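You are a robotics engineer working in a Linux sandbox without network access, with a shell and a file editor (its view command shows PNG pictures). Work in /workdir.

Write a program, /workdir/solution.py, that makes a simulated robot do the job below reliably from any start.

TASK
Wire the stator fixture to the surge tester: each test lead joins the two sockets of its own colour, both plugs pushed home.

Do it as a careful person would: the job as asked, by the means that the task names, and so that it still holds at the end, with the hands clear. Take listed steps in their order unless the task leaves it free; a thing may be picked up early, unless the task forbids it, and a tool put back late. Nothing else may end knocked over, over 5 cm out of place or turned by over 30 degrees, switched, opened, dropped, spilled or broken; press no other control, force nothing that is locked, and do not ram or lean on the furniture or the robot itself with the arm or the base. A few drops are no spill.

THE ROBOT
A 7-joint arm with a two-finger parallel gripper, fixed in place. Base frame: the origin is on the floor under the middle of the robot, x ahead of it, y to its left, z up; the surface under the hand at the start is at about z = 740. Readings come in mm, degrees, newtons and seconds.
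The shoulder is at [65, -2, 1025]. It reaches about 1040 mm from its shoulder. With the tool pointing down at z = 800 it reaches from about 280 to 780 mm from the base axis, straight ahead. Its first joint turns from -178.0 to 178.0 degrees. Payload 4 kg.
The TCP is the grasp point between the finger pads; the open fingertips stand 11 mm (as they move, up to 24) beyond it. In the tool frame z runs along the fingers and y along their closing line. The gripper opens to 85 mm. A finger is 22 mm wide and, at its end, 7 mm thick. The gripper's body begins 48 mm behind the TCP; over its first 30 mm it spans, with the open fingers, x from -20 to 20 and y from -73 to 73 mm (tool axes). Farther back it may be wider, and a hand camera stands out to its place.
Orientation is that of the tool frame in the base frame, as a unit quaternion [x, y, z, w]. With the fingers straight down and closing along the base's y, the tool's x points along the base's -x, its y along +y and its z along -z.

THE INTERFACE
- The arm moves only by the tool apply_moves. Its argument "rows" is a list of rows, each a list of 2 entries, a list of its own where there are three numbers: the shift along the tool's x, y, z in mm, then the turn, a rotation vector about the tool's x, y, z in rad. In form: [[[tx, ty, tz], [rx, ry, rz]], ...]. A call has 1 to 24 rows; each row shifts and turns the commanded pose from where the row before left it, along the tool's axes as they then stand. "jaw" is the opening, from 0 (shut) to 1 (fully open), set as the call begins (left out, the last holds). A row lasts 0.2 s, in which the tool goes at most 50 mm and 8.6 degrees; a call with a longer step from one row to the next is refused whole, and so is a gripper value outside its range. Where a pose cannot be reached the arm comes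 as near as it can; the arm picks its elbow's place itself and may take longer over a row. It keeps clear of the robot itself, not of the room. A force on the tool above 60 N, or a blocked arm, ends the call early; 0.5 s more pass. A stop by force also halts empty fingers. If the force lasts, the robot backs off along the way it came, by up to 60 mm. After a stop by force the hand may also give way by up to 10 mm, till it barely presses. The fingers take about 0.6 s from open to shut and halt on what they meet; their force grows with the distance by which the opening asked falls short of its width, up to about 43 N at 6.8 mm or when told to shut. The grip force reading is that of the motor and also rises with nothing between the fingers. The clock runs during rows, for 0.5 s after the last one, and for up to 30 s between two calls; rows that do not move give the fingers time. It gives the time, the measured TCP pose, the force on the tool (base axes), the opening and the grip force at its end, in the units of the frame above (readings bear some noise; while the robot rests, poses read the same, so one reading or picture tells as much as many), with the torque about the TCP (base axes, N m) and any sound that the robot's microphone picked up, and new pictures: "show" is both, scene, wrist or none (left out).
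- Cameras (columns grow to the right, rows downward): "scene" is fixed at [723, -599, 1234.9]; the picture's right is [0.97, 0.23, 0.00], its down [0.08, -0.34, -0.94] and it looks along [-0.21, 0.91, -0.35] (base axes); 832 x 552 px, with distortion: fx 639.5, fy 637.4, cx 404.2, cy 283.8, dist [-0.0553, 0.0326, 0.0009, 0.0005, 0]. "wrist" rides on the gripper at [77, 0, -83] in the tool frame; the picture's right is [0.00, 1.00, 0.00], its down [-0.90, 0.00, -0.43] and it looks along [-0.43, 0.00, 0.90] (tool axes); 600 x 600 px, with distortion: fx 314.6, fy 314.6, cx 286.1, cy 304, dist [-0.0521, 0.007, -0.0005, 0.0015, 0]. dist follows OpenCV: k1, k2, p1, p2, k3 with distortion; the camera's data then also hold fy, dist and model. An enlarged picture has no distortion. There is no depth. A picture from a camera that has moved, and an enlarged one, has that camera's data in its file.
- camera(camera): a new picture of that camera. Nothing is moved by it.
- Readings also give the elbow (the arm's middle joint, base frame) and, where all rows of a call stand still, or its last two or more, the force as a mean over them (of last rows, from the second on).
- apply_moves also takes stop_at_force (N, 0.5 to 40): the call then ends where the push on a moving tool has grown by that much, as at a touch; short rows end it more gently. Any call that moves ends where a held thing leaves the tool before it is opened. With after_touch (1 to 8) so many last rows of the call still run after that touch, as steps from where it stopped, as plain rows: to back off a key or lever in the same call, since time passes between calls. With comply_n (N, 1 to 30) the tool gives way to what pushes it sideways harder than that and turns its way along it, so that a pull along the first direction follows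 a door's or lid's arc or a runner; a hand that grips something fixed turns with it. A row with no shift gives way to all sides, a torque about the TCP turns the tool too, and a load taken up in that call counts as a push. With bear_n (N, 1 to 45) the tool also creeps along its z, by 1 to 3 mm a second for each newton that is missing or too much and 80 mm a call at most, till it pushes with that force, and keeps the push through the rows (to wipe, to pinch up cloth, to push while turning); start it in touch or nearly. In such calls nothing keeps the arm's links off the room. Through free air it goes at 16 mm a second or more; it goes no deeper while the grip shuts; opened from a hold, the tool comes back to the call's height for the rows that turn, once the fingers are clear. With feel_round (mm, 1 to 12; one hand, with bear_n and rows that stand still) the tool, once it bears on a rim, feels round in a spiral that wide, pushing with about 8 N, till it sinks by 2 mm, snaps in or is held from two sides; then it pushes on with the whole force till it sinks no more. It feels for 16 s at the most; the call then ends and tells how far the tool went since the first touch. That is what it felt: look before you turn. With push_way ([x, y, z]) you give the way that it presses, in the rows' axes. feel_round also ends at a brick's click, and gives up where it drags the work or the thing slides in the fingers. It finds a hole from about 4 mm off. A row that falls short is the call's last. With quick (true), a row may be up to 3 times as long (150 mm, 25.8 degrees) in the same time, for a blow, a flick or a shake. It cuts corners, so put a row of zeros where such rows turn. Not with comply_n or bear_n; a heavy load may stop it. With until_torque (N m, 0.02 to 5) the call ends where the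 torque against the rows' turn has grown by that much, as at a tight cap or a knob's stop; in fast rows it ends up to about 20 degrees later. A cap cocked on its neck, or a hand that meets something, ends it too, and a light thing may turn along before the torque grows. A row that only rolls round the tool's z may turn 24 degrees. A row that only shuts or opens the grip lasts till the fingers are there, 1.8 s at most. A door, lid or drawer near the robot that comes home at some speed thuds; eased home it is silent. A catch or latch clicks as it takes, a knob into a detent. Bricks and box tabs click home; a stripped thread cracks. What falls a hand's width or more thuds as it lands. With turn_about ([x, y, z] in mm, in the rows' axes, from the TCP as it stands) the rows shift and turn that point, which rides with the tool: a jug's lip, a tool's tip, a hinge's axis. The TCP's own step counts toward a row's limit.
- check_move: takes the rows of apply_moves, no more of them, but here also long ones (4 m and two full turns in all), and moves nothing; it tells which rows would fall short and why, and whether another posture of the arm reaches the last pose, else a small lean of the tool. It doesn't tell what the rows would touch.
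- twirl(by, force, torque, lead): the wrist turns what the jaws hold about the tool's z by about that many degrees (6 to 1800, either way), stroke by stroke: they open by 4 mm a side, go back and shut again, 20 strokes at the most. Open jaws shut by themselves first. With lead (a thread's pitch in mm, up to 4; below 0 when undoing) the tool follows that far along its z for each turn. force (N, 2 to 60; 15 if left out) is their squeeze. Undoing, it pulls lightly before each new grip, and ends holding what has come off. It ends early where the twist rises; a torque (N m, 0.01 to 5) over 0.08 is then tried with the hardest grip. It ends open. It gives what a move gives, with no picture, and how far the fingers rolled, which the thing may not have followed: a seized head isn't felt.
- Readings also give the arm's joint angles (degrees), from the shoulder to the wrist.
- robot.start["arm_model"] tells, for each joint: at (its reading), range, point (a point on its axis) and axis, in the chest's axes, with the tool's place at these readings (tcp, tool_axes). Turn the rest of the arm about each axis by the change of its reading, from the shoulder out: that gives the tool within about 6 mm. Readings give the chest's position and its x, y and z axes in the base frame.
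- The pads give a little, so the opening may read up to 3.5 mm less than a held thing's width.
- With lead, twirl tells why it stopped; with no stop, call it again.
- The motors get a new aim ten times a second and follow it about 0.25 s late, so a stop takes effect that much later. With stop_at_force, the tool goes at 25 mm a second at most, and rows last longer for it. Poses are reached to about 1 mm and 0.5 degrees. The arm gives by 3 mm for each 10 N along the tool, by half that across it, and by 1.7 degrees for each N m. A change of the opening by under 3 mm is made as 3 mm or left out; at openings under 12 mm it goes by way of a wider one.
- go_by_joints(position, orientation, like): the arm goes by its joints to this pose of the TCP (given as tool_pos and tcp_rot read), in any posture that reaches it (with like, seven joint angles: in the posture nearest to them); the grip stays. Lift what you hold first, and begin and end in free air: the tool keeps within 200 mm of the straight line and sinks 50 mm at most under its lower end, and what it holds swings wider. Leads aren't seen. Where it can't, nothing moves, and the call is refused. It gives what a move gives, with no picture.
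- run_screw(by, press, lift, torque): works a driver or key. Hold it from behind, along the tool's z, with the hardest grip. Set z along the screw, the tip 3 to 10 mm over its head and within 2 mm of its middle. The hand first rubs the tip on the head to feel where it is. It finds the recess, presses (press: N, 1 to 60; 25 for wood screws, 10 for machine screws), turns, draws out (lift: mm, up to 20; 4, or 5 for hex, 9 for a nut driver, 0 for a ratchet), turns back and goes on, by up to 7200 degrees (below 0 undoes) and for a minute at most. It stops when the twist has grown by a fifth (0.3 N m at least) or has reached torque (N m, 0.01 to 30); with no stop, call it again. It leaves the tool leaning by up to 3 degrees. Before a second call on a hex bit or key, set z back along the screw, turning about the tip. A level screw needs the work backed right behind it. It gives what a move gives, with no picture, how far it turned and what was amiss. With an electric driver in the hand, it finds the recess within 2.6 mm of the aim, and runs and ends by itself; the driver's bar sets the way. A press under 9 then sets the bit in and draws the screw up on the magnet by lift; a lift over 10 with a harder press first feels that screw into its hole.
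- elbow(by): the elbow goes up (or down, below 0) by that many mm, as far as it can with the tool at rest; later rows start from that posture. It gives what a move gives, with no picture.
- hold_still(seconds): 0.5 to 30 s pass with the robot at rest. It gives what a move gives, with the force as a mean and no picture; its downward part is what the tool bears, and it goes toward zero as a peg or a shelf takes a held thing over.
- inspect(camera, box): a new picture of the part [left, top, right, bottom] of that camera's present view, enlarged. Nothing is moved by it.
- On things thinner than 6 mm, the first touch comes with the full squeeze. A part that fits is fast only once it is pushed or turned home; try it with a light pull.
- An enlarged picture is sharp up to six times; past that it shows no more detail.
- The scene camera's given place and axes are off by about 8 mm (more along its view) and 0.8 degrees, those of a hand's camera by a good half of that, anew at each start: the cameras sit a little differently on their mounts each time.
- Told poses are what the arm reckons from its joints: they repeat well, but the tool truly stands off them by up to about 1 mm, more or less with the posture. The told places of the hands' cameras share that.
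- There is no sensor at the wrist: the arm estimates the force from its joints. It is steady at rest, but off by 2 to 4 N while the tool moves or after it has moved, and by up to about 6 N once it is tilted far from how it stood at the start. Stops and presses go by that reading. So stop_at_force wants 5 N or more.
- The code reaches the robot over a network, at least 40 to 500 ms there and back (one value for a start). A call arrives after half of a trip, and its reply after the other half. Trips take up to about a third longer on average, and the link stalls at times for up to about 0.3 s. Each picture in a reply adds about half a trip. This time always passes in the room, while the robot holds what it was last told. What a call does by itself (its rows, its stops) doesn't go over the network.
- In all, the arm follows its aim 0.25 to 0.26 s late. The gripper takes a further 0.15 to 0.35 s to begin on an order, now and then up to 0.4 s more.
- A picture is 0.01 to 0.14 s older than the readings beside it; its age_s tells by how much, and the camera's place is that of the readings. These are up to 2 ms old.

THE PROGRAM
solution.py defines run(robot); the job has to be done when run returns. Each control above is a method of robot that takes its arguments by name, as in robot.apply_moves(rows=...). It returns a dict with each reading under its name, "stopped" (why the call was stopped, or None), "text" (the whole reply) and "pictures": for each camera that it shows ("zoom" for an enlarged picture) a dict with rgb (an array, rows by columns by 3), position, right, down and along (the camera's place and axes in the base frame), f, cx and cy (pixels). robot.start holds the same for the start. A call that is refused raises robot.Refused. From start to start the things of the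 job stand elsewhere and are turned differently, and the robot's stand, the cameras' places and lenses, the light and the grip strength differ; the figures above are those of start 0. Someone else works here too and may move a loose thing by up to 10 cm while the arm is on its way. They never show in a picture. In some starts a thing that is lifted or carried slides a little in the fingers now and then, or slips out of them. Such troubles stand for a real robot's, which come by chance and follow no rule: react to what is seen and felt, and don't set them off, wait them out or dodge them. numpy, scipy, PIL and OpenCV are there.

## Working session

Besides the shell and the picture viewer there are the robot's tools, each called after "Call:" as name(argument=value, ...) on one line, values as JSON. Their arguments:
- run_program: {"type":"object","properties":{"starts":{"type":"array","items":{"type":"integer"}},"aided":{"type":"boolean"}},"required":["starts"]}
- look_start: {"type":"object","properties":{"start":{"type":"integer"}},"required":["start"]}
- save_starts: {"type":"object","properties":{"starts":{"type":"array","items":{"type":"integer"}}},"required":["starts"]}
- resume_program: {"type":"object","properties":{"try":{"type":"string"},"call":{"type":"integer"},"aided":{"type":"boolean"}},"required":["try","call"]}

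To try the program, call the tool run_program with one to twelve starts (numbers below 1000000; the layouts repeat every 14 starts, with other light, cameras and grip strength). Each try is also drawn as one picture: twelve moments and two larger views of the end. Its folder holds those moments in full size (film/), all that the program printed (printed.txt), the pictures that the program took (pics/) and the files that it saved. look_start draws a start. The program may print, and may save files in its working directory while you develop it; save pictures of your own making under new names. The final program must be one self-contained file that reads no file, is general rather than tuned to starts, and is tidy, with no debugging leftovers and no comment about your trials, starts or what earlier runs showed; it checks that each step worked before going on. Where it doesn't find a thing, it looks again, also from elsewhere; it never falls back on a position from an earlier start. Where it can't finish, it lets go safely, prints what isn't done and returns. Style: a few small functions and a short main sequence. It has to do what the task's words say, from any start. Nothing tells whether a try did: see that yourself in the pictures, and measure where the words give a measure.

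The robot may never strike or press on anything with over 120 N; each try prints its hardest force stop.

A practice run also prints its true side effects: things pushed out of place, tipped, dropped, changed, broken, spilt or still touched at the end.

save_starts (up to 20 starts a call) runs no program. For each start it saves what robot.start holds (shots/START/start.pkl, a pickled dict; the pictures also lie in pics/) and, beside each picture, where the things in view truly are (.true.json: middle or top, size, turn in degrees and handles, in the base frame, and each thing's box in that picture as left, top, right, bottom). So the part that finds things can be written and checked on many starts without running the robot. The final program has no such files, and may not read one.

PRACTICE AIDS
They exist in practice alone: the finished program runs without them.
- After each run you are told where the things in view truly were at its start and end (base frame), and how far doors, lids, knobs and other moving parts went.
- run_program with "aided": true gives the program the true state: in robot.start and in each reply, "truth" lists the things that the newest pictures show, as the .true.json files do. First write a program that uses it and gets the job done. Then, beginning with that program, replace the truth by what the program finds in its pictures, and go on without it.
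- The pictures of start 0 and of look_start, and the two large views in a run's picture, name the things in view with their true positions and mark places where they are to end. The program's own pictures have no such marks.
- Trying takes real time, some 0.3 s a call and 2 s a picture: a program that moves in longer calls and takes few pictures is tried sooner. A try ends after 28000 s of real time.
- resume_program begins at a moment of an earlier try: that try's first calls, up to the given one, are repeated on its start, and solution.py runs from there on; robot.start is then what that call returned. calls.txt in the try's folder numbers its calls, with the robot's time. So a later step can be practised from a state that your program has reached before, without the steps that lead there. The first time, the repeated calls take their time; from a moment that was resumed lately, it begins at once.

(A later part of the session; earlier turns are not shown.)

```bash
cd /workdir; cat src/a_geom.py src/b_find.py; cat dev/hooks.py; cat dev/brief.sh; cat dev/pushlog.py dev/pushes.py dev/resume.py
```

```text
"""Wires the stator fixture to the surge tester with five colour-coded test leads."""
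from contextlib import contextmanager, suppress
from functools import lru_cache
from itertools import permutations, product

import cv2
import numpy as np
from scipy.ndimage import gaussian_filter1d, map_coordinates, minimum_filter
from scipy.optimize import least_squares
from scipy.spatial import ConvexHull
from scipy.spatial.transform import Rotation

COLOURS = ('red', 'green', 'black', 'blue', 'yellow')
# log(red / green) + i log(blue / green), taken against the bench top
HUES = {'red': 0.95 - 0.14j, 'green': -0.46 - 0.58j, 'black': 0.1 - 0.07j, 'blue': -0.23 + 0.38j,
        'yellow': 0.28 - 0.95j, 'brass': 0.2 - 0.4j}
BENCH_Z = 740.0
SOCKET_HEIGHT, SOCKET_PITCH, DISC_RADIUS = 48.0, 36.0, 11.0
PLUG_RADIUS, BARREL_LENGTH, PIN_LENGTH = 6.5, 30.0, 14.0
CELL = 2.0


# ---------------------------------------------------------------- geometry (mm, degrees)

class Pose:
    """A rigid placement; a * b is b given in the axes of a."""

    def __init__(self, place, turn):
        self.place, self.turn = np.array(place, float), turn

    def __mul__(self, other):
        return Pose(self.apply(other.place), self.turn * other.turn)

    def inv(self):
        return Pose(-self.turn.inv().apply(self.place), self.turn.inv())

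    def apply(self, points):
        return points @ self.turn.as_matrix().T + self.place

    def shifted(self, by):
        return Pose(self.place + by, self.turn)

    @property
    def heading(self):
        x, y, _ = self.turn.apply([1, 0, 0])
        return np.degrees(np.arctan2(y, x))


def pose(x=0, y=0, z=0, roll=0, pitch=0, yaw=0):
    return Pose([x, y, z], Rotation.from_euler('xyz', [roll, pitch, yaw], degrees=True))


def tool_pose(reply):
    return Pose(reply['tool_pos'], Rotation.from_quat(reply['tcp_rot']))


def ring(x, radius, count=24):
    """A circle round the x axis."""
    angles = np.linspace(0, 2 * np.pi, count, endpoint=False)
    return np.c_[np.full(count, x), radius * np.cos(angles), radius * np.sin(angles)]


def patch(aheads, lefts):
    """A level grid of points."""
    return np.array([(x, y, 0.0) for x in aheads for y in lefts])


def between(start, goal, part):
    change = start.inv() * goal
    return start * Pose(change.place * part, Rotation.from_rotvec(change.turn.as_rotvec() * part))


def along(goals, count):
    """The poses on straight moves from goal to goal, count to a move."""
    return [goals[0]] + [between(a, b, (i + 1) / count) for a, b in zip(goals, goals[1:]) for i in range(count)]


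def distance(a, b):
    return np.linalg.norm(a.place - b.place)


def wrap(angle):
    return (angle + 180) % 360 - 180


# ---------------------------------------------------------------- pictures

class View:
    """A picture with the model of its camera; colours are judged against the bench top's."""

    def __init__(self, picture, correction=pose(), bench=None):
        axes = np.array([picture[key] for key in ('right', 'down', 'along')])
        self.camera = correction * Pose(picture['position'], Rotation.from_matrix(axes.T))
        self.focal = np.array([picture['f'], picture.get('fy', picture['f'])])
        self.centre = np.array([picture['cx'], picture['cy']])
        self.distortion = picture.get('dist', np.zeros(5))
        self.picture, self.finger_row = picture, np.inf
        self.likeness = lru_cache(self.likeness)
        self.level = np.log(cv2.GaussianBlur(np.asarray(picture['rgb'], np.float32), (0, 0), 0.7) + 8)
        upper = self.level[:len(self.level) // 2:4, ::4].reshape(-1, 3)
        self.bench = np.median(upper[upper[:, 2] >= np.percentile(upper[:, 2], 50)], axis=0) if bench is None else bench

    def likeness(self, colour):
        """An image that is 1 on this colour and 0 on the bench and on other colours."""
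        red, green, blue = np.moveaxis(self.level - self.bench, -1, 0)
        hue = (red - green) + 1j * (blue - green)
        if colour == 'bench':
            return np.clip(2 - 10 * np.abs(hue), 0, 1) * np.clip(4 + (red + green + blue) * 2, 0, 1)
        if colour == 'black':
            darkness = np.clip(-(red + green + blue) / 1.5 - 0.3, 0, 1)
            unlike_shadow = np.clip(cv2.GaussianBlur(red - green, (0, 0), 1) / HUES[colour].real, 0, 1)
            return darkness * unlike_shadow * np.clip(2 - 5 * np.abs(hue - HUES[colour]), 0, 1)
        ratio = hue / HUES[colour]
        return np.clip(ratio.real - np.abs(ratio.imag), 0, 1)

    def project(self, points):
        x, y, z = np.moveaxis(self.camera.inv().apply(points), -1, 0)
        x, y = np.clip([x, y] / np.maximum(z, 1e-3), -1.6, 1.6)
        k1, k2, p1, p2, k3 = self.distortion
        r2 = x * x + y * y
        gain = 1 + r2 * (k1 + r2 * (k2 + r2 * k3)) + 2 * (p1 * y + p2 * x)
        return np.stack([x * gain + p2 * r2, y * gain + p1 * r2], -1) * self.focal + self.centre

    def share(self, colour, points):
        """The share of these points that show a colour."""
        return np.mean(sample(self.likeness(colour), self.project(points)) > 0.5)

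    def shows(self, point):
        column, row = self.project(point)
        return 40 < column < self.level.shape[1] - 40 and 40 < row < self.finger_row - 25


def sample(image, pixels, outside=0.0):
    return map_coordinates(image, [pixels[..., 1], pixels[..., 0]], order=1, cval=outside)


def outline(view, placed, body, count=48):
    """Points of a convex body that lie on its outline, and the outline's normals in the picture."""
    pixels = view.project(placed.apply(body))
    loop = ConvexHull(pixels).vertices
    loop = np.r_[loop, loop[0]]
    sides = np.diff(pixels[loop], axis=0)
    lengths = np.linalg.norm(sides, axis=1)
    at = np.interp((np.arange(count) + 0.5) / count * lengths.sum(), np.r_[0, np.cumsum(lengths)], range(len(loop)))
    side, part = at.astype(int), at[:, None] % 1
    points = body[loop[side]] * (1 - part) + body[loop[side + 1]] * part
    return points, sides[side, ::-1] * [1, -1] / lengths[side, None]


def find_edges(view, placed, body, image, reach):
    """Where the image falls off within reach (mm) of the body's outline: points, normals, pixels, steps."""
    points, normals = outline(view, placed, body)
    scale = view.focal[0] / np.linalg.norm(placed.place + placed.turn.apply(body.mean(0)) - view.camera.place)
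    offsets = np.arange(-reach * scale - 2, reach * scale + 2, 0.25)
    lines = view.project(placed.apply(points))[:, None] + normals[:, None] * offsets[:, None]
    fall = -10 * np.nan_to_num(gaussian_filter1d(sample(image, lines, np.nan), 4, order=1, mode='nearest'))
    best = (fall * np.exp(-0.5 * (offsets / offsets[0]) ** 2)).argmax(1)
    each = np.arange(len(points))
    return points, normals / (0.3 + scale * reach / 4), lines[each, best], fall[each, best]


def fit(view, parts, guess, spread, reaches=(4, 2, 1, 0.6)):
    """Lays the outlines of parts, as (body, image that is high on it), on the picture.

    spread is the doubt in the guess along and about its own axes. Gives the pose and, for each
    part, the share of its outline that was found.
    """
    change = np.zeros(6)
    for reach in reaches:
        found = [find_edges(view, guess * pose(*change), body, image, reach) for body, image in parts]
        points, normals, pixels, steps = map(np.concatenate, zip(*found))
        weights = np.clip(steps / 0.2 - 0.5, 0, 1)

        def misses(values):
            return ((view.project((guess * pose(*values)).apply(points)) - pixels) * normals).sum(1)

        def costs(values):
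            miss = misses(values)
            return np.r_[weights * miss / np.sqrt(1 + miss ** 2), values / spread]

        change = least_squares(costs, change, x_scale=spread, max_nfev=20).x
    met = (weights > 0.3) & (np.abs(misses(change)) < 3)
    return guess * pose(*change), met.reshape(len(parts), -1).mean(1)


def top_view(view, images, centre, half):
    """The images as seen from above on the level plane through centre: the cells' places and values."""
    steps = np.arange(-half, half, CELL)
    cells = centre + np.stack(np.meshgrid(steps, steps, [0], indexing='ij'), -1)[:, :, 0]
    pixels = view.project(cells)
    pixels[pixels[..., 1] > view.finger_row] = -1
    return cells, np.stack([sample(image, pixels) for image in images], -1)


def probe(values, seeds, headings, offsets):
    """The values at offsets (ahead + i left) from seed cells, as [seed, heading, offset, image]."""
    turned = np.exp(1j * np.radians(headings))[:, None] * np.array(offsets) / CELL
    rows, columns = (np.clip(seeds[:, k, None, None] + np.rint(part).astype(int), 0, len(values) - 1)
                     for k, part in enumerate((turned.real, turned.imag)))
    return values[rows, columns]


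def peaks(scores, places, least, apart):
    """Indices of the best scores, no two of them closer than apart."""
    kept = []
    for i in np.argsort(-scores):
        if scores[i] > least and all(np.linalg.norm(places[i] - places[k]) > apart for k in kept):
            kept.append(i)
    return kept


# ---------------------------------------------------------------- the things
# A panel's x axis points into it at the middle socket; a plug's runs from the barrel's front along the pin.

SOCKET_Y = SOCKET_PITCH * np.arange(2, -3, -1)
BARREL = np.vstack([ring(0, 5), ring(-1.7, PLUG_RADIUS), ring(-28.6, PLUG_RADIUS), ring(-BARREL_LENGTH, 5.3)])
BOOT = np.vstack([ring(-BARREL_LENGTH, 3.55), ring(-38.9, 3.55), ring(-40, 2.6)])
DISC, HOLE = ring(0, DISC_RADIUS, 48), ring(0, 2.45, 48)
MIDDLE = np.array([-BARREL_LENGTH / 2, 0, 0])
PAD = np.array([(side * (6 + 5 * np.cos(a)), y, z) for side in (-1, 1) for y in (0, 1.4)
                for a, z in [(0, -26.3)] + [(a, 6 + 5 * np.sin(a)) for a in np.linspace(0, np.pi / 2, 7)]])


def mount_error(views, gap):
    """How the hand camera is off, from the open finger pads in views given in the tool's axes."""
    view, dark = views[0], -np.max([each.level.mean(2) for each in views], axis=0)
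    pads = [(PAD + [0, gap / 2, 0]) * [1, side, 1] for side in (-1, 1)]
    points, normals = map(np.concatenate, zip(*(outline(view, pose(), pad, 32) for pad in pads)))
    shifts = np.mgrid[-18:19, -18:19, -18:19].reshape(3, -1).T
    pixels = view.project(points + shifts[:, None])
    contrast = np.clip(sample(dark, pixels - 2 * normals) - sample(dark, pixels + 2 * normals), 0, 0.5).mean(1)
    seen, shares = fit(view, [(pad, dark) for pad in pads], pose(*shifts[contrast.argmax()]),
                       np.array([5, 5, 5, 0.3, 0.3, 0.3]), (2, 1, 0.6))
    return seen.inv() if shares.mean() > 0.5 else None


def fit_panel(view, guess, colours, reaches=(6, 3, 1.5, 0.8)):
    """The panel's pose from the outlines of its discs, and how many discs' worth of outline agree."""
    discs = [(DISC + [0, y, 0], view.likeness(colour)) for y, colour in zip(SOCKET_Y, colours)]
    placed, shares = fit(view, discs, guess, np.array([10, 10, 1, 0.01, 0.01, 5]), reaches)
    return placed, shares.sum()


def find_panels(view, centre, half):
    """Rows of five sockets, one of each colour, as (colours from left to right, pose, agreement)."""
    cells, values = top_view(view, [view.likeness(colour) for colour in COLOURS], centre, half)
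    values = cv2.GaussianBlur(values, (0, 0), 1.2)
    reds = np.argwhere(values[::2, ::2, 0] > 0.4)[:1500] * 2
    headings = np.arange(-180, 180, 3)
    sight = cells[tuple(reds.T)] - view.camera.place
    facing = np.cos(np.radians(headings) - np.arctan2(sight[:, 1:2], sight[:, :1])) > 0.2
    rows = []
    for red_y in SOCKET_Y:
        across = SOCKET_Y - red_y
        discs = sum(probe(values, reds, headings, 1j * (across + side)) for side in (-6, 6)) / 2
        gaps = probe(values, reds, headings, 1j * (across[1:] + SOCKET_PITCH / 2)).max(3).mean(2)
        scores = (discs.max(2).mean(2) + discs.max(2).min(2) - gaps) * facing
        for i in peaks(scores.max(1), cells[tuple(reds.T)], 0.6, 30)[:2]:
            best = scores[i].argmax()
            order = max(permutations(range(5)), key=lambda each: discs[i, best, range(5), each].sum())
            colours = tuple(COLOURS[k] for k in order)
            guess = pose(*cells[tuple(reds[i])], yaw=headings[best]) * pose(y=-red_y)
            rows.append((colours, *fit_panel(view, guess, colours)))
    return sorted(rows, key=lambda row: -row[2])


def fit_plug(view, colour, guess, spread, reaches=(4, 2, 1)):
    """A plug's pose from the outlines of its barrel and boot, and the share of each that agrees."""
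    return fit(view, [(part, view.likeness(colour)) for part in (BARREL, BOOT)], guess, np.array(spread), reaches)


def find_plugs(view, colour, centre, half):
    """Poses of the plugs of a colour that lie on the bench, the clearest first."""
    cells, values = top_view(view, [view.likeness(each) for each in (colour, 'brass', 'bench')], centre, half)
    own, brass, bench = np.ascontiguousarray(np.moveaxis(values, -1, 0))
    seeds = np.argwhere((cv2.blur(own, (5, 5)) > 0.6) & (cv2.blur(bench, (25, 25)) > 0.35))
    headings = np.arange(-180, 180, 6)

    def mean(image, aheads, lefts):
        return probe(image, seeds, headings, patch(aheads, lefts) @ [1, 1j, 0]).mean(2)

    scores = (mean(own, (-12, -6, 0, 6, 12), (-4, 0, 4)) - mean(own, (-10, 0, 10), (-12, 12))
              + 0.3 * mean(own, (-20, -26, -32), (0,)) - 0.3 * mean(own, (-24, -32), (-8, 8))
              + 0.3 * mean(brass, (20, 23, 26), (0,)) - 0.6 * mean(own, (22, 34), (-5, 5)))
    plugs, marks = [], []
    for i in peaks(scores.max(1), cells[tuple(seeds.T)], 0.8, 12)[:6]:
        guess = pose(*cells[tuple(seeds[i])], yaw=headings[scores[i].argmax()]) * pose(*-MIDDLE)
        placed, shares = fit_plug(view, colour, guess, [4, 4, 0.3, 0.01, 0.5, 8])
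        plugs.append(placed)
        marks.append(scores[i].max() + shares[0])
        placed.info = (round(float(scores[i].max()), 2), round(float(shares[0]), 2))
    return [plugs[i] for i in peaks(np.array(marks), [plug.apply(1.5 * MIDDLE) for plug in plugs], 1.5, 14)]


def clutter(view, colour, plug, rear, front):
    """The area of a stretch along a plug that shows other leads on it, or any lead where the fingers go."""
    lefts = np.arange(-17, 18)
    pixels = view.project(plug.apply(patch(range(rear, front), lefts))).reshape(-1, len(lefts), 2)
    seen = {each: minimum_filter(sample(view.likeness(each), pixels), 3) > 0.5 for each in COLOURS}
    return sum(seen[each][:, (abs(lefts) > 9) | (abs(lefts) < 6) & (each != colour)].sum() for each in COLOURS)


def find_cable(view, colour, centre, half):
    """Poses on the stretches of a colour's cable that have room for the fingers on both sides."""
    cells, values = top_view(view, [view.likeness(each) for each in (colour, 'bench')], centre, half)
    own, bench = np.ascontiguousarray(np.moveaxis(values, -1, 0))
    seeds, headings = np.argwhere(own > 0.6), np.arange(0, 180, 10)
    scores = (probe(own, seeds, headings, np.arange(-12, 13, 3)).mean(2)
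              + 3 * (probe(bench, seeds, headings, patch(range(-12, 13, 4), (-17, -14, -11, 11, 14, 17)) @ [1, 1j, 0]) > 0.3).mean(2))
    places = cells[tuple(seeds.T)]
    return [pose(*places[i], yaw=headings[scores[i].argmax()]) for i in peaks(scores.max(1), places, 3.5, 6)]


def stand_out(view, colour, socket):
    """How far a plug in this socket is short of home, by its barrel's rear end; None without a plug."""
    points, normals = outline(view, socket, BARREL, 96)
    rear = points[:, 0] < -20
    outs = np.arange(-4, PIN_LENGTH, 0.25)
    pixels = view.project(socket.apply(points[rear] - outs[:, None, None] * [1, 0, 0]))
    millimetre = normals[rear] * view.focal[0] / distance(socket, view.camera)
    contrast = (sample(view.likeness(colour), pixels - millimetre) - sample(view.likeness(colour), pixels + millimetre)).mean(1)
    stand_out.info = contrast.max()
    return outs[contrast.argmax()] if contrast.max() > 0.3 else None


# ================================================================ development hooks
import pickle as _pk, time as _tm, traceback as _tb
_LOG = open('log.txt', 'w'); _N = [0]; _ARM = [None]; _BENCH = [None]
def _f(x):
    if isinstance(x, Pose):
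        e = x.turn.as_euler('xyz', degrees=True)
        return '<%.1f %.1f %.1f|%.1f %.1f %.1f>' % (*x.place, *e) + (str(x.info) if hasattr(x, 'info') else '')
    if isinstance(x, np.ndarray): return str(np.round(x, 2).tolist())
    if isinstance(x, (float, np.floating)): return '%.2f' % x
    if isinstance(x, tuple) and len(x) == 5 and isinstance(x[0], str): return 'T' if x[0] == 'red' else 'F' if x[0] == 'blue' else str(x)
    if isinstance(x, list) and len(x) > 5 and isinstance(x[0], Pose): return '[route]'
    if isinstance(x, (list, tuple)): return '[' + ' '.join(map(_f, x)) + ']'
    if isinstance(x, dict): return '{' + ' '.join(_f(k) + ':' + _f(v) for k, v in x.items()) + '}'
    if isinstance(x, (Arm, Bench, View)): return ''
    return str(x)
def note(*a):
    t = _ARM[0].reply.get('time_s', 0) if _ARM[0] else 0
    print('%6.1f c%d' % (t, _Spy.calls), *map(_f, a), file=_LOG, flush=True)
class _Spy:
    calls = 0; truth = None
    def __init__(s, r): s.r = r; s.start = r.start; s.Refused = r.Refused
    def __getattr__(s, n):
        def call(**k):
            _Spy.calls += 1
            try: out = getattr(s.r, n)(**k)
            except s.Refused as e: note('  REFUSED', n, str(e)[:150]); raise
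            _Spy.truth = out.get('truth') or _Spy.truth
            if out.get('stopped'): note('  STOP', n, out['stopped'], out.get('contact_force'), out.get('tool_pos'))
            if out.get('heard'): note('  HEARD', out['heard'])
            if n == 'check_move' and out.get('would fall short'): note('  check', str(out['would fall short'])[:160])
            if n in ('go_by_joints', 'elbow'): note('  ' + n, k.get('like') and np.round(k['like']), k.get('by'), out['joint angles'])
            return out
        return call
def _trace(name, owner=None, args=True):
    fn = getattr(owner, name) if owner else globals()[name]
    def w(*a, **k):
        try: out = fn(*a, **k)
        except Setback as e: note(name, 'SETBACK', e, _ARM[0].tool, _ARM[0].reply['joint angles'], _ARM[0].reply['finger_gap']); raise
        note(name, *(a if args else []), '->', out, 'J', np.round(_ARM[0].reply['joint angles']).astype(int) if name in ('pick', 'line_up', 'travel') else '')
        return out
    setattr(owner, name, w) if owner else globals().__setitem__(name, w)
_view0, _init0, _binit0, _fit0, _run0 = Arm.view, Arm.__init__, Bench.__init__, fit, run
def _init(s, r): _ARM[0] = s; _init0(s, r)
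def _binit(s, p): _BENCH[0] = s; _binit0(s, p)
def _view(s, picture, tool, bench=None):
    v = _view0(s, picture, tool, bench); _N[0] += 1; v.n = _N[0]
    import sys as _s; who = _s._getframe(2).f_code.co_name
    v.name = 'p%03d_%s' % (v.n, who); note('PIC', v.name)
    b = _BENCH[0]
    _pk.dump(dict(picture=picture, tool=(tool.place, tool.turn.as_quat()), mount=(s.mount.place, s.mount.turn.as_quat()), bench=bench,
                  truth=_Spy.truth, panels=b and {k: (p.place, p.turn.as_quat()) for k, p in b.panels.items()}, done=b and set(b.done)), open(v.name + '.pkl', 'wb'))
    v.canvas = np.ascontiguousarray(picture['rgb'][..., ::-1]).copy(); cv2.imwrite(v.name + '.jpg', v.canvas)
    return v
def fit(view, parts, guess, spread, reaches=(4, 2, 1, 0.6)):
    placed, shares = _fit0(view, parts, guess, spread, reaches)
    if hasattr(view, 'canvas') and 'hover' not in view.name and 'survey' not in view.name:
        note('  fit', guess.inv() * placed, shares)
        for body, _ in parts:
            for u in view.project(placed.apply(outline(view, placed, body, 32)[0])):
                cv2.circle(view.canvas, (int(round(u[0])), int(round(u[1]))), 1, (255, 0, 255), -1)
        cv2.imwrite(view.name + '.jpg', view.canvas)
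    return placed, shares
Arm.view, Arm.__init__, Bench.__init__ = _view, _init, _binit
for _n in TRACE: _trace(_n)
_trace('travel', Arm, False)
def SNAP(arm):
    _N[0] += 1; n = 'p%03d_scene' % _N[0]; note('PIC', n, arm.tool, arm.force)
    cv2.imwrite(n + '.jpg', np.ascontiguousarray(arm.robot.camera(camera='scene')['pictures']['scene']['rgb'][..., ::-1]))
def run(robot):
    t = _tm.time()
    try: _run0(_Spy(robot))
    except Exception: note(_tb.format_exc()); print(_tb.format_exc()[-600:])
    b = _BENCH[0]
    print('END done', b and len(b.done), 'sim', _ARM[0].reply.get('time_s'), 'real', round(_tm.time() - t))
#!/bin/bash
grep -vE ' push <|  fit | look_over  |travel ->|  elbow| PIC |HEARD snap|line_up  |measure_hold|carry  .*None|go_by|cover 0 False' $1/log.txt | sed -E 's/\|-?[0-9.]+ -?[0-9.]+ /|/g; s/ J *$//; s/ +/ /g; s/\.[0-9]([ |>])/\1/g; s/<-2[0-9] 0 2[0-9]\|-?180> \[route\]//' | cut -c1-${2:-170}
import re,sys
# pushlog.py run who
d,who=sys.argv[1:3]; on=False; pic=''
for l in open('/workdir/runs/'+d+'/log.txt'):
    if 'PIC' in l: pic=l.split()[-1][:4]
    m=re.search(r'line_up +(\w+) (\w) (<.*?>) -> \[(<.*?>) (<.*?>)',l)
    if m:
        on=m[2]+m[1][:3]==who
        if on: print('\n'+pic,'was',m[3],'hole',m[4],'held',m[5])
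    m=re.search(r' push <(\S+) (\S+) (\S+)\|.*> \[(\S+), (\S+), (\S+)\] (\S+)',l)
    if m and on: print('%s:%.0f,%.0f,%.0f%s'%(m[1],float(m[4]),float(m[5]),float(m[6]),'*'*('snap' in m[7])),end=' ')
import re,sys,glob,numpy as np
for d in sys.argv[1:]:
    out=[]; P=[]; who=''
    for l in open(d+'/log.txt'):
        m=re.search(r'line_up +(\w+) (\w) ',l)
        if m: who=m[2]+m[1][:3]; P=[]
        m=re.search(r' push <(\S+) (\S+) (\S+)\|.*> \[(\S+), (\S+), (\S+)\] (\S+)',l)
        if m: P.append([float(x) for x in m.groups()[:6]]+['snap' in m[7]])
        if 'push_home' in l and P:
            A=np.array(P); k=A[:,3].argmax()
            out.append('%s%s %.0f(%.0f,%.0f)%s'%('' if 'True' in l else '!',who,A[k,3],A[k,4],A[k,5],'' if 'True' in l else '@%.0f'%A[k,0]))
    print(d.split('start')[1],' '.join(out))
import sys,pickle,glob,re
# resume.py run_name call [python statement] -> /tmp/extra.py, state taken from the last picture before that call
d,call=sys.argv[1],int(sys.argv[2]); s=int(d.split('start')[1])
names=[m[2] for l in open(f'/workdir/runs/{d}/log.txt') if (m:=re.search(r' c(\d+) PIC (p\d+_\w+)',l)) and int(m[1])<=call and 'scene' not in m[2]]
p=pickle.load(open(f'/workdir/runs/{d}/{names[-1]}.pkl','rb')); st=pickle.load(open(f'/workdir/shots/{s%14}/start.pkl','rb'))
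L=lambda t:'Pose(%s, Rotation.from_quat(%s))'%(t[0].tolist(),t[1].tolist())
open('/tmp/extra.py','w').write(f'''
def _run0(robot):
    robot.start = dict(robot.start); robot.start.setdefault('arm_model', {st['arm_model']!r}); robot.start.setdefault('chest position', {list(st['chest position'])!r})
    arm = Arm(robot); arm.mount = {L(p['mount'])}
    arm.reply = robot.hold_still(seconds=0.5); arm.look()
    bench = Bench({{{', '.join('%r: %s'%(k,L(v)) for k,v in p['panels'].items())}}}); bench.done = {p['done']!r} or set()
    {sys.argv[3] if len(sys.argv)>3 else 'wire(arm, bench)'}
''')
print(names[-1],len(p['done']))
```

```bash
cd /workdir; ls runs/ runs/019* | head -60; grep -h -E "RESULT|TRACE " runs/019*/printed.txt | cut -c1-420 | head -50
```

```text
runs/:
002_start9
003_start7
004_start7
005_start7
006_start7
007_start7
008_start7
009_start7
010_start0
010_start1
010_start10
010_start11
010_start12
010_start2
010_start3
010_start4
010_start5
010_start6
010_start8
010_start9
011_start8
012_start0
012_start7
013_start0
013_start7
014_start0
014_start2
014_start7
014_start9
015_start0
016_start14
016_start15
016_start16
016_start17
016_start18
016_start19
016_start20
016_start22
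016_start23
016_start25
016_start26
016_start27
017_start17
018_start17
019_start17

runs/019_start17:
calls.txt
film
film.png
log.txt
p001__run0.jpg
p001__run0.pkl
p002_carry.jpg
p002_carry.pkl
p003_line_up.jpg
p003_line_up.pkl
p004_line_up.jpg
p004_line_up.pkl
```

```bash
cd /workdir; grep -E "RESULT|TRACE " runs/019_start17/log.txt | cut -c1-330 | head -60; python dev/pushes.py runs/016_*
```

```text
 130.5 c25 TRACE -16.8/-0.3:0,0,0 -14.7/-0.3:2,1,0 -12.9/-0.2:2,2,1 -11.4/0.1:3,2,-0 -10.2/-0.0:6,2,-0 -9.3/0.2:9,1,-1 -5.8/0.0:5,3,1 -5.2/-0.0:8,3,-0 -4.6/0.0:12,4,-1 -3.7/0.1:15,3,-1 -3.0/0.1:18,2,-1 1.1/0.1:14,2,-2
 137.9 c31 RESULT 0 0 0 True 18,2,-1
 158.5 c50 TRACE -17.0/0.4:0,0,0 -15.2/0.5:-0,-0,-0 -13.7/0.2:1,2,-1 -11.8/0.6:5,1,-3 -10.7/0.2:7,1,-2 -7.5/0.6:3,2,-2 -7.3/0.6:5,0,-1 -6.1/0.3:9,1,-3 -5.6/0.6:11,-0,-2 -5.2/0.5:13,-0,-2 -4.5/0.1:16,-1,-3 -1.0/0.6:11,1,-1
 164.0 c54 RESULT 0 0 0.20 True 16,-1,-3
 188.4 c77 TRACE -17.0/0.1:0,0,0 -14.9/0.3:1,0,1 -13.5/0.1:2,1,-0 -12.0/-0.0:4,0,-0 -11.3/-0.0:6,0,-0 -8.3/0.0:4,-0,0 -7.3/0.2:6,0,0 -6.6/0.0:10,-2,-2 -5.7/-0.1:13,-1,-3 -5.4/-0.1:15,-1,-1 -5.1/-0.2:18,-1,-2 -4.4/-0.1:19,-1,-1 -4.4/-0.1:22,-1,-1 -0.1/0.6:17,-1,0
 195.1 c83 RESULT 0 0 0.35 True 22,-1,-1
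 219.2 c105 TRACE -16.8/0.1:0,0,0 -15.0/-0.6:1,1,-1 -13.2/0.3:2,1,-1 -13.3/0.1:6,1,-2 -13.2/-0.0:10,-1,-4 -9.7/-0.2:8,-1,-3 -7.8/-0.7:10,0,-3 -6.4/-0.4:10,1,-3 -5.8/-0.4:12,-0,-3 -5.8/-0.3:15,0,-4 -5.8/-0.3:18,0,-3 -5.5/-0.3:23,-1,-6
 234.6 c119 TRACE -4.6/-0.1:-0,1,0 -4.6/-0.2:4,-0,-1 -3.9/-0.1:7,0,-1 -3.0/0.0:10,-0,-3 -2.6/-0.0:12,-0,-3 -2.3/-0.2:15,-1,-3 -1.4/-0.3:19,-1,-4 2.2/-0.2:14,-1,1
 239.5 c123 RESULT -0.70 0 0 False 23,-1,-6 | regrip True 19,-1,-4
 260.0 c142 TRACE -17.7/-0.1:0,0,0 -15.6/0.0:0,0,-0 -13.9/0.2:1,-1,-0 -12.4/0.6:2,1,-0 -10.6/0.7:4,1,-1 -9.9/0.7:6,-1,-1 -7.1/0.7:4,1,-0 -5.7/0.8:4,0,-1 -5.1/0.9:8,1,-2 -4.0/0.8:12,-1,-3 -3.5/0.7:14,-1,-3 0.6/0.5:9,1,0
 265.1 c146 RESULT -0.70 0 0.20 True 14,-1,-3
 289.2 c169 TRACE -17.2/-0.5:0,0,0 -15.8/-0.5:1,-1,1 -13.1/0.2:1,-0,1 -11.7/0.5:1,-1,0 -10.6/0.5:3,-1,-2 -9.3/0.7:5,0,0 -6.7/0.5:4,0,1 -5.2/0.5:6,-1,-1 -4.5/0.4:7,-1,-2 -4.2/0.5:9,-1,-2 -3.4/0.6:13,0,-2 -2.8/0.4:16,-1,-1 1.0/0.6:12,-0,-0
 295.7 c175 RESULT -0.70 0 0.35 True 16,-1,-1
 319.4 c197 TRACE -16.5/0.1:0,0,0 -15.3/-0.1:1,1,-0 -13.3/-0.3:1,2,-1 -11.7/-0.2:4,1,0 -10.9/-0.2:4,1,0 -9.4/-0.5:7,1,-1 -6.2/-0.3:5,0,1 -5.3/-0.1:7,1,0 -4.8/-0.1:10,0,-1 -4.2/-0.1:13,0,-1 -3.2/-0.2:16,-0,-2 0.5/-0.1:10,1,-0
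 326.4 c203 RESULT 0.70 0 0 True 16,-0,-2
 351.0 c226 TRACE -16.6/0.9:0,0,0 -15.1/-0.4:0,1,-0 -13.3/-0.1:2,1,1 -11.9/-0.0:5,1,0 -11.2/-0.2:7,1,-1 -7.4/0.1:4,2,1 -6.7/-0.1:6,-0,-0 -6.1/-0.2:10,-1,-0 -6.0/-0.4:14,-1,-1 -5.5/-0.3:14,-0,1 -4.7/-0.3:18,-2,-3 -4.6/-0.3:20,-1,-2 -0.2/-0.0:15,-1,-2
 357.8 c232 RESULT 0.70 0 0.20 True 20,-1,-2
 379.2 c252 TRACE -16.7/-0.5:0,0,0 -14.4/0.5:0,0,1 -13.3/-0.6:1,-0,-0 -11.8/-0.3:3,-0,-0 -10.6/-0.6:5,0,0 -9.6/-0.3:7,1,-0 -6.1/-0.4:5,2,0 -5.3/-0.3:9,2,0 -4.6/-0.4:11,-0,-1 -4.0/-0.5:12,-1,-1 -3.1/-0.2:13,-1,-1 1.0/-0.1:8,0,1
 386.1 c258 RESULT 0.70 0 0.35 True 13,-1,-1
 412.2 c281 TRACE -16.5/-0.3:0,0,0 -15.3/-0.3:0,-1,0 -13.1/0.8:-1,-3,0 -11.3/-0.0:-1,-3,-0 -9.6/0.5:2,-3,0 -9.0/0.5:5,-2,-2 -6.0/0.3:4,-1,-2 -4.4/0.3:5,-0,-2 -4.1/0.4:9,-2,-4 -3.2/0.4:11,-2,-4 -2.3/-0.2:13,-2,-6 -1.4/-0.1:16,-3,-6 2.7/-0.3:10,-1,-5
 419.6 c287 RESULT 0 2 0 True 16,-3,-6
 443.1 c309 TRACE -17.2/-0.2:0,0,0 -16.0/-0.3:0,1,0 -13.6/1.4:1,0,0 -12.0/0.6:3,0,-1 -10.4/0.8:5,0,-1 -9.7/0.9:7,-0,-3 -7.2/0.8:4,1,-0 -5.3/0.8:5,-1,-1 -4.7/1.2:8,-1,-1 -3.8/0.5:10,-1,-2 -3.1/0.5:14,-1,-3 -2.8/0.4:15,-1,-2 1.3/0.5:12,1,-1
 449.7 c315 RESULT 0 2 0.20 True 15,-1,-2
 473.0 c337 TRACE -17.1/-0.3:0,0,0 -14.9/0.1:0,-1,0 -12.8/0.5:1,1,-1 -11.5/0.5:3,0,-1 -10.6/0.8:5,-1,-2 -9.7/0.7:7,-1,-0 -5.9/0.9:4,0,-0 -5.5/0.8:7,-0,-1 -4.8/1.1:10,-1,-0 -4.1/0.7:13,-1,-2 -3.5/0.6:15,-0,-2 0.9/0.5:11,1,-1
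 479.3 c343 RESULT 0 2 0.35 True 15,-0,-2
 502.4 c365 TRACE -16.5/0.3:0,0,0 -14.3/-0.5:0,0,0 -12.9/0.7:0,0,1 -10.9/-0.5:3,-1,0 -10.3/-0.5:4,-0,-0 -9.7/-0.7:6,-1,-0 -6.0/-0.7:4,-1,-0 -5.3/-0.3:7,-2,-0 -5.0/-0.3:10,-3,-0 -4.3/-0.5:14,-3,-1 -3.8/-0.5:17,-3,-2 -3.6/-0.1:19,-3,-1 -3.2/-0.2:21,-4,-1 -2.2/-0.5:24,-4,-2
 514.3 c376 TRACE -2.9/-0.0:0,-0,-0 -2.9/-0.1:4,0,-2 -3.0/-0.2:10,-2,-2 -2.9/-0.0:12,-1,-2 1.4/-0.1:11,-0,-2
 519.7 c381 RESULT 0 -2 0 False 24,-4,-2 | regrip True 12,-1,-2
 541.2 c401 TRACE -17.0/-0.4:0,0,0 -15.2/0.5:2,1,2 -13.3/0.0:3,2,1 -12.2/-0.2:5,1,0 -11.5/-0.4:7,1,-0 -10.9/-0.8:10,-0,-1 -7.1/-0.6:8,1,-0 -6.8/-0.5:9,0,-1 -6.7/-0.4:14,-0,-2 -6.7/-0.5:17,-1,-3 -6.6/-0.4:19,-1,-2 -6.6/-0.4:22,-2,-2 -6.2/-0.4:25,-2,-3
 553.9 c413 TRACE -6.4/-0.1:0,0,-0 -6.3/-0.3:4,1,-1 -5.7/-0.3:8,-0,-1 -5.2/-0.3:10,-0,-1 -4.9/-0.5:13,-1,-3 -4.5/-0.4:15,-2,-2 -0.0/0.1:10,0,-1
 557.8 c416 RESULT 0 -2 0.20 False 25,-2,-3 | regrip True 15,-2,-2
 584.0 c441 TRACE -17.6/-0.2:0,0,0 -15.7/-0.2:0,1,0 -13.6/-0.3:-1,1,0 -11.9/-0.4:-0,0,0 -10.9/-0.6:2,-0,-1 -10.2/-0.7:4,0,0 -7.1/-0.5:3,1,1 -6.3/-0.6:4,0,1 -6.2/-0.5:9,-1,-1 -6.2/-0.5:12,-1,-1 -5.2/-0.3:14,-1,-1 -4.9/-0.4:17,-2,-0 -4.5/-0.3:19,-1,-1 -3.8/-0.0:21,-1,-2 1.3/0.4:16,0,1
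 591.0 c447 RESULT 0 -2 0.35 True 21,-1,-2
14 Tred 14(2,-2) Fred 13(-0,-2) Fbla 14(-1,-2) Tbla 14(1,0) Tgre 11(0,-0) Tgre 13(2,1) Fgre 16(-1,0) Tblu 12(1,1) Fblu 14(-1,-6) Fyel 14(-1,-1) Tyel 18(1,0)
15 Tred 17(2,-4) Fred 12(4,-2) Fbla 15(3,-3) Tbla 16(4,-2) Tgre 22(3,-4) Fgre 18(1,-6) Fyel 14(1,-0) Tyel 16(3,1) Tblu 14(5,-2) Fblu 23(0,-1)
16 Tred 12(2,-1) Fred 15(1,-2) Fbla 17(4,-2) Tbla 19(-1,1) Tgre 14(5,-0) Fgre 17(-2,3) Fyel 14(-1,-2) Tyel 16(3,-1) Fyel 14(-0,1) Tblu 22(0,5) Fblu 13(-1,1)
17 Tred 16(2,-2) !Fred 30(-1,-4)@-4 !Fred 32(-2,-8)@-4 Fred 15(-2,-2) Tgre 15(3,-2) Fgre 12(-3,-0) Tgre 17(1,-2) Fbla 14(-2,-2) Tbla 15(2,0) Tblu 18(0,2) Fblu 15(1,-2) Fyel 15(-6,-0) Tyel 15(3,0)
18 Fred 12(0,-1) Tred 13(3,-0) Fbla 16(-2,0) Tbla 15(2,-3) !Tgre 18(1,2)@-2 Tgre 15(1,-2) Fgre 12(-2,0) Fyel 18(1,-1) !Tyel 15(1,5)@2 Tyel 14(1,-1) !Tblu 18(1,1)@4 Tblu 14(5,-1) Fblu 23(2,-2) !Tblu 15(3,2)@2 Tblu 15(4,-2) !Tblu 15(4,16)@2 !Tblu 16(4,0)@2 Tblu 14(3,1)
19 Tred 14(0,-1) Fred 14(-2,-2) Fbla 15(-2,-3) Tbla 15(-1,0) Tgre 17(-1,-1) Fgre 14(-4,-2) Fyel 14(-1,-2) !Tyel 23(-2,1)@5 Tyel 16(1,-3) Tblu 14(1,-2) Fblu 18(-3,-1)
20 Tred 13(1,0) !Fred 31(2,-4)@-1 Fred 10(1,0) Fbla 14(-2,-2) Tbla 17(1,1) Tgre 17(6,-6) Fgre 18(2,-3) Tgre 11(5,-3) Tblu 16(2,-1) !Fblu 14(1,-0)@-18 Tblu 16(2,-2) Fblu 26(-4,-8) Fyel 28(0,-4) Tyel 14(-0,-1)
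22 Tred 14(1,-1) !Fred 31(1,-10)@-3 Fred 16(-0,-1) Tgre 15(-0,1) Fgre 13(-0,0) Fbla 28(-5,-7) Tbla 16(-2,1) !Fbla 15(-4,-4)@-13 !Fbla 17(-3,-3)@-14 !Fbla 28(1,-8)@-7 Fbla 11(-2,-0) Tblu 15(-0,-0) Fblu 16(1,-1) Fyel 15(1,-2) Tyel 13(3,-1)
23 Tred 14(-4,-3) Fred 16(-1,-2) Fbla 15(-3,-2) Tbla 12(-0,1) Tgre 15(-3,-1) Tgre 14(-2,-1) Fgre 23(-4,2) Fyel 17(-5,-2) Tyel 13(0,0) Tblu 15(-1,-2) Fblu 12(-2,0)
25 Fred 28(-1,-3) Tred 21(0,-9) Fbla 14(0,0) Tbla 12(0,-2) Tgre 15(4,-4) Fgre 15(-3,-1) Tblu 13(-2,-3) Fblu 14(-3,-3) Fyel 14(2,-4) Tyel 14(1,-3)
26 Tred 20(-3,-3) Fred 24(-0,-5) Fbla 16(-3,1) Tbla 16(-1,3) Tgre 14(-1,-2) Fgre 12(1,-2) Fyel 23(-3,-4) Tyel 14(0,-1) Tblu 18(4,2) Fblu 14(-1,-1)
27 Tbla 14(3,-1) !Fbla 26(-1,-4)@-0 !Fbla 24(-0,0)@4 Fbla 13(-0,-2) Tred 15(3,-2) Fred 11(2,-1) Tgre 18(0,-1) Fgre 10(1,0) Tgre 15(2,-2) Tblu 17(-3,1) Fblu 16(3,-2) Fyel 14(-1,-1) Tyel 20(6,-1)
```

```bash
cd /workdir; dev/brief.sh runs/016_start18 150 | sed -n '1,400p' | grep -vE "^ ?[0-9.]+ c[0-9]+ (choose|pick) " | sed -n '20,135p'
```

```text
 460 c334 push_home <350 468 789|48> <-14 0 29|-179> -> False
 463 c336 STOP apply_moves stopped in row 1: the force on the tool changed by as much as was asked; the commanded pose now lies on the row's line, as 
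 465 c337 STOP apply_moves stopped in row 1: the force on the tool changed by as much as was asked; the commanded pose now lies on the row's line, as 
 466 c337 put_down -> None
 472 c343 seats T {red:-1.25 yellow:3.50 blue:None black:-2.25 green:-2.25} [black red green]
 483 c351 pulled [-2.5, 2.6, 0.8] <300 403 809|-127>
 483 c351 unplug yellow T -> <-13 -0 28|179>
 498 c367 push_home <328 442 789|52> <-15 0 29|180> -> True
 504 c373 seats F {blue:None red:-1.25 yellow:-2.25 green:-2.50 black:-2.25} [red yellow green black]
 557 c407 push_home <357 420 789|52> <-15 0 30|-179> -> False
 560 c409 STOP apply_moves stopped in row 1: the held thing left the tool; the commanded pose is now the measured one [-1.20 2.60 1.40] [312.90 366.10
 561 c410 STOP apply_moves stopped in row 1: the force on the tool changed by as much as was asked; the commanded pose now lies on the row's line, as 
 563 c410 put_down -> None
 570 c416 seats T {red:-1.25 yellow:-2.25 blue:5.25 black:-2.25 green:-2.50} [black red green yellow]
 582 c426 pulled [-1.0, 3.7, 0.9] <316 367 809|-127>
 582 c426 unplug blue T -> <-14 -0 29|180>
 600 c446 push_home <345 407 788|52> <-15 0 31|179> -> True
 605 c452 seats F {blue:None red:-1.25 yellow:-2.50 green:-2.25 black:-1.75} [red yellow green black]
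 615 c461 spot_beside blue -> [<561 99 746|43> F [<608 144 1207|-136> <529 68 1009|-136>]]
 627 c472 HEARD pop
 630 c472 pulled [-0.9, 1.9, 1.8] <316 368 809|-127>
 630 c472 unplug blue T <608 144 1207|-136> <529 68 1009|-136> <465 294 866|-147> -> <-14 0 29|-179>
 701 c501 push_home <488 365 789|43> <-17 0 30|-179> -> True
 705 c503 lay_out_again blue -> None
 758 c539 push_home <345 409 789|52> <-15 0 30|-179> -> False
 760 c541 STOP apply_moves stopped in row 1: the force on the tool changed by as much as was asked; the commanded pose now lies on the row's line, as 
 761 c542 STOP apply_moves stopped in row 1: the force on the tool changed by as much as was asked; the commanded pose now lies on the row's line, as 
 763 c542 put_down -> None
 767 c548 seats T {red:-1.25 yellow:-2.25 blue:None black:-2.25 green:-2.00} [black red green yellow]
 770 c552 seats F {blue:-3.00 red:-1.25 yellow:-2.50 green:-2.25 black:-2.00} [blue red yellow green black]
 797 c580 spot_beside blue -> [<126 438 747|53> T [<165 490 1208|-126> <99 402 1010|-126>]]
 809 c590 STOP apply_moves stopped in row 4: the force on the tool changed by as much as was asked; the commanded pose now lies on the row's line, as 
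 811 c592 HEARD pop
 814 c592 pulled [-1.8, 0.4, 0.9] <460 322 808|-147>
 814 c592 unplug blue F <165 490 1208|-126> <99 402 1010|-126> <301 347 874|-126> -> <-13 1 30|-179>
 814 c593 STOP apply_moves stopped in row 15: the force on the tool changed by as much as was asked; the commanded pose now lies on the row's line, as
 839 c595 STOP apply_moves stopped in row 1: the force on the tool changed by as much as was asked; the commanded pose now lies on the row's line, as 
 841 c595 put_down -> None
 841 c596 HEARD thud, thud
 845 c597 lay_out_again SETBACK the arm was held up <175 402 1151|-130> [-5.90 16.00 -104.90 94.80 -147.50 -69.60 -52.60] 17.50
 848 c602 seats T {red:-1.25 yellow:-2.25 blue:5.00 black:-2.50 green:-2.00} [black red green yellow]
 858 c610 pulled [-2.7, 0.3, 1.3] <310 358 809|-126>
 858 c610 unplug blue T -> <-13 0 29|179>
 877 c631 push_home <338 398 789|53> <-16 0 31|179> -> True
 883 c637 seats F {blue:None red:-1.00 yellow:-2.50 green:-2.25 black:-2.00} [red yellow green black]
 911 c665 spot_beside blue -> [<521 99 747|43> F [<568 144 1207|-136> <489 68 1009|-136>]]
 925 c677 HEARD pop
 927 c677 pulled [-1.3, 1.4, 2.1] <311 359 808|-126>
 927 c677 unplug blue T <568 144 1207|-136> <489 68 1009|-136> <466 294 866|-147> -> <-13 0 29|-179>
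 979 c686 line_up SETBACK the plug has slid too far in the fingers <448 313 807|-146> [-22.90 77.70 -82.50 114.60 -93.80 -43.90 -53.70] 12.70
 986 c688 put_down -> None
 990 c690 lay_out_again SETBACK the plug has slid too far in the fingers <378 210 957|-147> [-44.40 65.10 -107.10 122.20 -122.30 -55.90 -42.50] 17.50
 993 c695 seats T {red:-1.25 yellow:-2.25 blue:None black:-1.75 green:-2.00} [black red green yellow]
 995 c699 seats F {blue:None red:-1.00 yellow:-2.50 green:-2.25 black:-1.75} [red yellow green black]
1008 c713 seats T {red:-1.25 yellow:-2.25 blue:None black:-2.00 green:-2.00} [black red green yellow]
1011 c717 seats F {blue:None red:-1.00 yellow:-2.50 green:-2.25 black:-2.00} [red yellow green black]
1018 c724 cover 0 True
1058 c752 push_home <340 399 789|53> <-8 0 25|-179> -> False
1061 c754 STOP apply_moves stopped in row 1: the force on the tool changed by as much as was asked; the commanded pose now lies on the row's line, as 
1062 c755 STOP apply_moves stopped in row 1: the force on the tool changed by as much as was asked; the commanded pose now lies on the row's line, as 
1063 c755 put_down -> None
1068 c761 seats T {red:-1.25 yellow:-2.00 blue:5.00 black:-2.50 green:-2.00} [black red green yellow]
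1078 c769 pulled [-0.5, 3.0, 0.7] <295 340 809|-126>
1078 c769 unplug blue T -> <-14 -0 29|-179>
1097 c791 push_home <324 380 789|53> <-17 -0 31|-179> -> False
1100 c793 STOP apply_moves stopped in row 1: the force on the tool changed by as much as was asked; the commanded pose now lies on the row's line, as 
1102 c794 STOP apply_moves stopped in row 1: the force on the tool changed by as much as was asked; the commanded pose now lies on the row's line, as 
1103 c794 put_down -> None
1143 c816 STOP apply_moves stopped in row 2: the force on the tool changed by as much as was asked; the commanded pose now lies on the row's line, as 
1146 c816 line_up SETBACK the arm was held up <264 304 814|-126> [8.30 56.00 -78.60 132.50 -93.70 -58.60 -87.30] 12.70
1149 c818 STOP apply_moves stopped in row 2: the force on the tool changed by as much as was asked; the commanded pose now lies on the row's line, as 
1151 c818 put_down -> None
1158 c825 seats T {red:-1.25 yellow:-2.00 blue:1.00 black:-3.00 green:-2.00} [black yellow red green]
1168 c833 pulled [-0.2, 1.9, 1.9] <271 312 809|-126>
1168 c833 unplug blue T -> <-13 0 28|-179>
1183 c849 push_home <300 352 789|53> <-16 0 30|-179> -> True
1188 c855 seats F {blue:None red:-1.25 yellow:-2.50 green:-2.25 black:-1.25} [red yellow green black]
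1199 c864 spot_beside blue -> [<562 60 747|43> F [<609 104 1208|-136> <529 28 1010|-136>]]
1209 c873 HEARD pop
1211 c873 pulled [-0.6, 2.7, -0.6] <271 312 809|-127>
1211 c873 unplug blue T <609 104 1208|-136> <529 28 1010|-136> <466 294 867|-147> -> <-15 1 29|179>
1215 c876 put_down -> None
1218 c878 lay_out_again SETBACK the arm was held up <239 271 957|-127> [-8.90 46.70 -115.00 134.30 -112.40 -71.20 -83.40] 17.50
1222 c883 seats T {red:-1.25 yellow:-2.25 blue:None black:-2.75 green:-2.25} [black red green yellow]
1224 c887 seats F {blue:None red:-1.25 yellow:-2.25 green:-2.25 black:-1.75} [red yellow green black]
1238 c903 seats T {red:-1.25 yellow:-2.00 blue:None black:-2.75 green:-2.00} [black red green yellow]
1242 c908 seats F {blue:None red:-1.25 yellow:-2.50 green:-2.25 black:-1.75} [red yellow green black]
1249 c918 tow SETBACK no part of the lead can be taken <251 280 958|-163> [4.60 45.20 -102.30 120.50 -120.80 -82.10 -111.10] 17.50
1250 c922 seats T {red:-1.00 yellow:-2.25 blue:None black:-2.75 green:-2.25} [black red green yellow]
1256 c927 seats F {blue:None red:-1.25 yellow:-2.50 green:-2.25 black:-1.25} [red yellow green black]
1263 c937 tow SETBACK no part of the lead can be taken <251 280 958|-164> [3.40 43.30 -101.30 121.10 -121.20 -79.40 -110.30] 17.50
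1265 c941 seats T {red:-1.25 yellow:-2.25 blue:None black:-2.75 green:-2.25} [black red green yellow]
1269 c946 seats F {blue:None red:-1.25 yellow:-2.50 green:-2.50 black:-2.25} [red yellow green black]
1276 c956 tow SETBACK no part of the lead can be taken <250 280 958|-163> [3.70 43.90 -101.70 121.00 -121.00 -80.10 -110.40] 17.50
1277 c960 seats T {red:-1.25 yellow:-2.25 blue:None black:-3.00 green:-2.25} [black red green yellow]
1282 c965 seats F {blue:None red:-1.25 yellow:-2.50 green:-2.25 black:-1.75} [red yellow green black]
1290 c975 tow SETBACK no part of the lead can be taken <250 280 958|-164> [4.70 44.80 -102.10 121.00 -120.40 -81.70 -112.40] 17.50
1291 c979 seats T {red:-1.25 yellow:-2.25 blue:None black:-2.75 green:-2.00} [black red green yellow]
1296 c984 seats F {blue:None red:-1.25 yellow:-2.50 green:-2.25 black:-1.75} [red yellow green black]
1303 c994 tow SETBACK no part of the lead can be taken <251 279 958|-164> [3.60 43.80 -101.50 120.80 -121.40 -80.20 -110.40] 17.50
1304 c998 seats T {red:-1.25 yellow:-2.25 blue:None black:-3.00 green:-2.25} [black red green yellow]
1308 c1003 seats F {blue:None red:-1.25 yellow:-2.50 green:-2.25 black:-2.00} [red yellow green black]
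1316 c1013 tow SETBACK no part of the lead can be taken <250 280 959|-164> [4.20 44.70 -102.30 120.90 -120.80 -81.50 -111.30] 17.50
1317 c1017 seats T {red:-1.00 yellow:-2.00 blue:None black:-3.00 green:-2.00} [black red green yellow]
1322 c1022 seats F {blue:None red:-1.25 yellow:-2.50 green:-2.25 black:-2.00} [red yellow green black]
```

```bash
cd /workdir; grep -E " c5(3[5-9]|4[0-9]) " runs/016_start18/log.txt | cut -c1-260; cat dev/jm.py; cat dev/load.py
```

```text
 754.6 c535 push <-0.6 0.1 0.0|0.0 0.0 0.1> [12.81, 1.32, 1.1] None 12.70
 755.5 c536 push <1.8 0.3 -0.2|0.0 0.0 0.0> [13.51, 2.23, 0.2] None 12.70
 756.3 c537 push <1.9 0.3 -0.1|0.1 0.1 0.0> [14.9, 2.54, 1.8] None 12.70
 757.2 c538 push <5.1 0.3 -0.0|0.1 0.1 0.2> [12.28, 2.68, 4.3] None 12.70
 758.0 c539 push_home  <345.8 409.4 789.7|-0.0 -0.0 52.8> <-15.7 0.6 30.2|180.0 -22.5 -179.5> -> False J 
 760.6 c541   STOP apply_moves stopped in row 1: the force on the tool changed by as much as was asked; the commanded pose now lies on the row's line, as far along as the tool got [-2.00 -1.10 -0.90] [321.80 375.50 812.80]
 761.7 c542   STOP apply_moves stopped in row 1: the force on the tool changed by as much as was asked; the commanded pose now lies on the row's line, as far along as the tool got [-0.10 1.50 1.30] [322.30 376.80 808.20]
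 763.1 c542 put_down   -> None J 
 767.4 c546 travel -> None J [0, 55, -106, 117, -115, -80, -67]
 767.4 c547 PIC p077_hover
 767.4 c547 look_over   [303.93, 353.32, 788.97] -> {blue:[]} J 
 767.4 c548 PIC p078_inspect_work
 767.4 c548   fit <0.4 0.1 0.9|-0.0 -0.0 -0.0> [0.79, 0.79, 0.79, 0.77, 0.79]
 767.4 c548 seats T {red:-1.25 yellow:-2.25 blue:None black:-2.25 green:-2.00} [black red green yellow]
import sys,glob,cv2,numpy as np
# jm.py cols width run:n ... : montage of saved pictures (wrist ones upright and cropped, scene ones cropped)
import pickle
cols,size=int(sys.argv[1]),int(sys.argv[2]); t=[]; d=None
for a in sys.argv[3:]:
    if ':' in a: d,a=a.split(':')
    if a=='end': f=sorted(glob.glob('/workdir/runs/%s/film/*.png'%d))[-1]; im=cv2.imread(f)
    else:
        f=glob.glob('/workdir/runs/%s/p%03d_*.jpg'%(d,int(a)))[0]; im=cv2.imread(f)
        if 'scene' not in f:
            im=np.ascontiguousarray(pickle.load(open(f[:-3]+'pkl','rb'))['picture']['rgb'][...,::-1]) if any(k in f for k in ('hover','carry','unplug','inspect')) else im
            im=(im[:400] if any(k in f for k in ('hover','carry','unplug')) else im[:int(im.shape[1]*2/3)] if 'inspect' in f else cv2.copyMakeBorder(im,0,0,0,im.shape[0]//2,0))[::-1,::-1]
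    im=cv2.resize(im,(size,size*2//3),interpolation=cv2.INTER_AREA); im=np.clip(im*(150/max(60,np.percentile(im,70))),0,255).astype(np.uint8)
    cv2.putText(im,d.split('start')[1]+' '+f.split('/')[-1][:-4],(3,14),0,.5,(0,255,255),1); t.append(im)
while len(t)%cols: t.append(t[0]*0)
cv2.imwrite('/workdir/v/m.png',np.vstack([np.hstack(t[i:i+cols]) for i in range(0,len(t),cols)]))
import pickle,sys,glob
for f in sorted(glob.glob('/workdir/src/*.py')): exec(open(f).read())
S=[0,1,2,3,4,5,6,8,9,10,11,12]
MOUNT={s:Pose(*v) for s,v in pickle.load(open('/workdir/dev/mounts.pkl','rb')).items()}
def scans(s):
    out=[]
    for f in sorted(glob.glob(f'/workdir/runs/010_start{s}/scan*.pkl')):
        p=pickle.load(open(f,'rb')); T=tool_pose(p)
        if out and np.linalg.norm(out[-1].tool.place-T.place)<3: continue
        v=View(p,T*MOUNT[s].inv()*T.inv()); v.tool=T
        try: v.truth=pickle.load(open(f[:-3]+'truth','rb'))
        except Exception:
            import json; v.truth=eval(open(f[:-3]+'truth').read())
        out.append(v)
    return out
def draw(v,bodies,box=None,k=3,img=None):
    I=(np.exp(v.level)-8).clip(0,255)[...,::-1].astype(np.uint8) if img is None else cv2.cvtColor((img*255).clip(0,255).astype(np.uint8),cv2.COLOR_GRAY2BGR)
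    I=cv2.resize(I,None,fx=k,fy=k,interpolation=cv2.INTER_CUBIC); U=[]
    for P,b in bodies:
        pt,_=outline(v,P,b,32); u=v.project(P.apply(pt))*k+(k-1)/2; U.append(u)
        for q in u: cv2.circle(I,tuple(np.round(q).astype(int).tolist()),0 if k>1 else 1,(255,0,255),-1)
    if box is None: return I
    c=np.concatenate(U).mean(0).round().astype(int); return cv2.getRectSubPix(I,box,(float(c[0]),float(c[1])))
def PQ(t): return Pose(t[0],Rotation.from_quat(t[1]))
def rec(f):
    d=pickle.load(open(f,'rb')); T=PQ(d['tool']); M=PQ(d['mount'])
    v=View(d['picture'],T*M*T.inv(),d['bench']); v.tool=T; v.truth=d['truth']; v.done=d['done']
    v.finger_row=v.project(T.apply(np.array([11.,0,22])))[1]
    v.panels=d['panels'] and {k:PQ(p) for k,p in d['panels'].items()}
    return v
```

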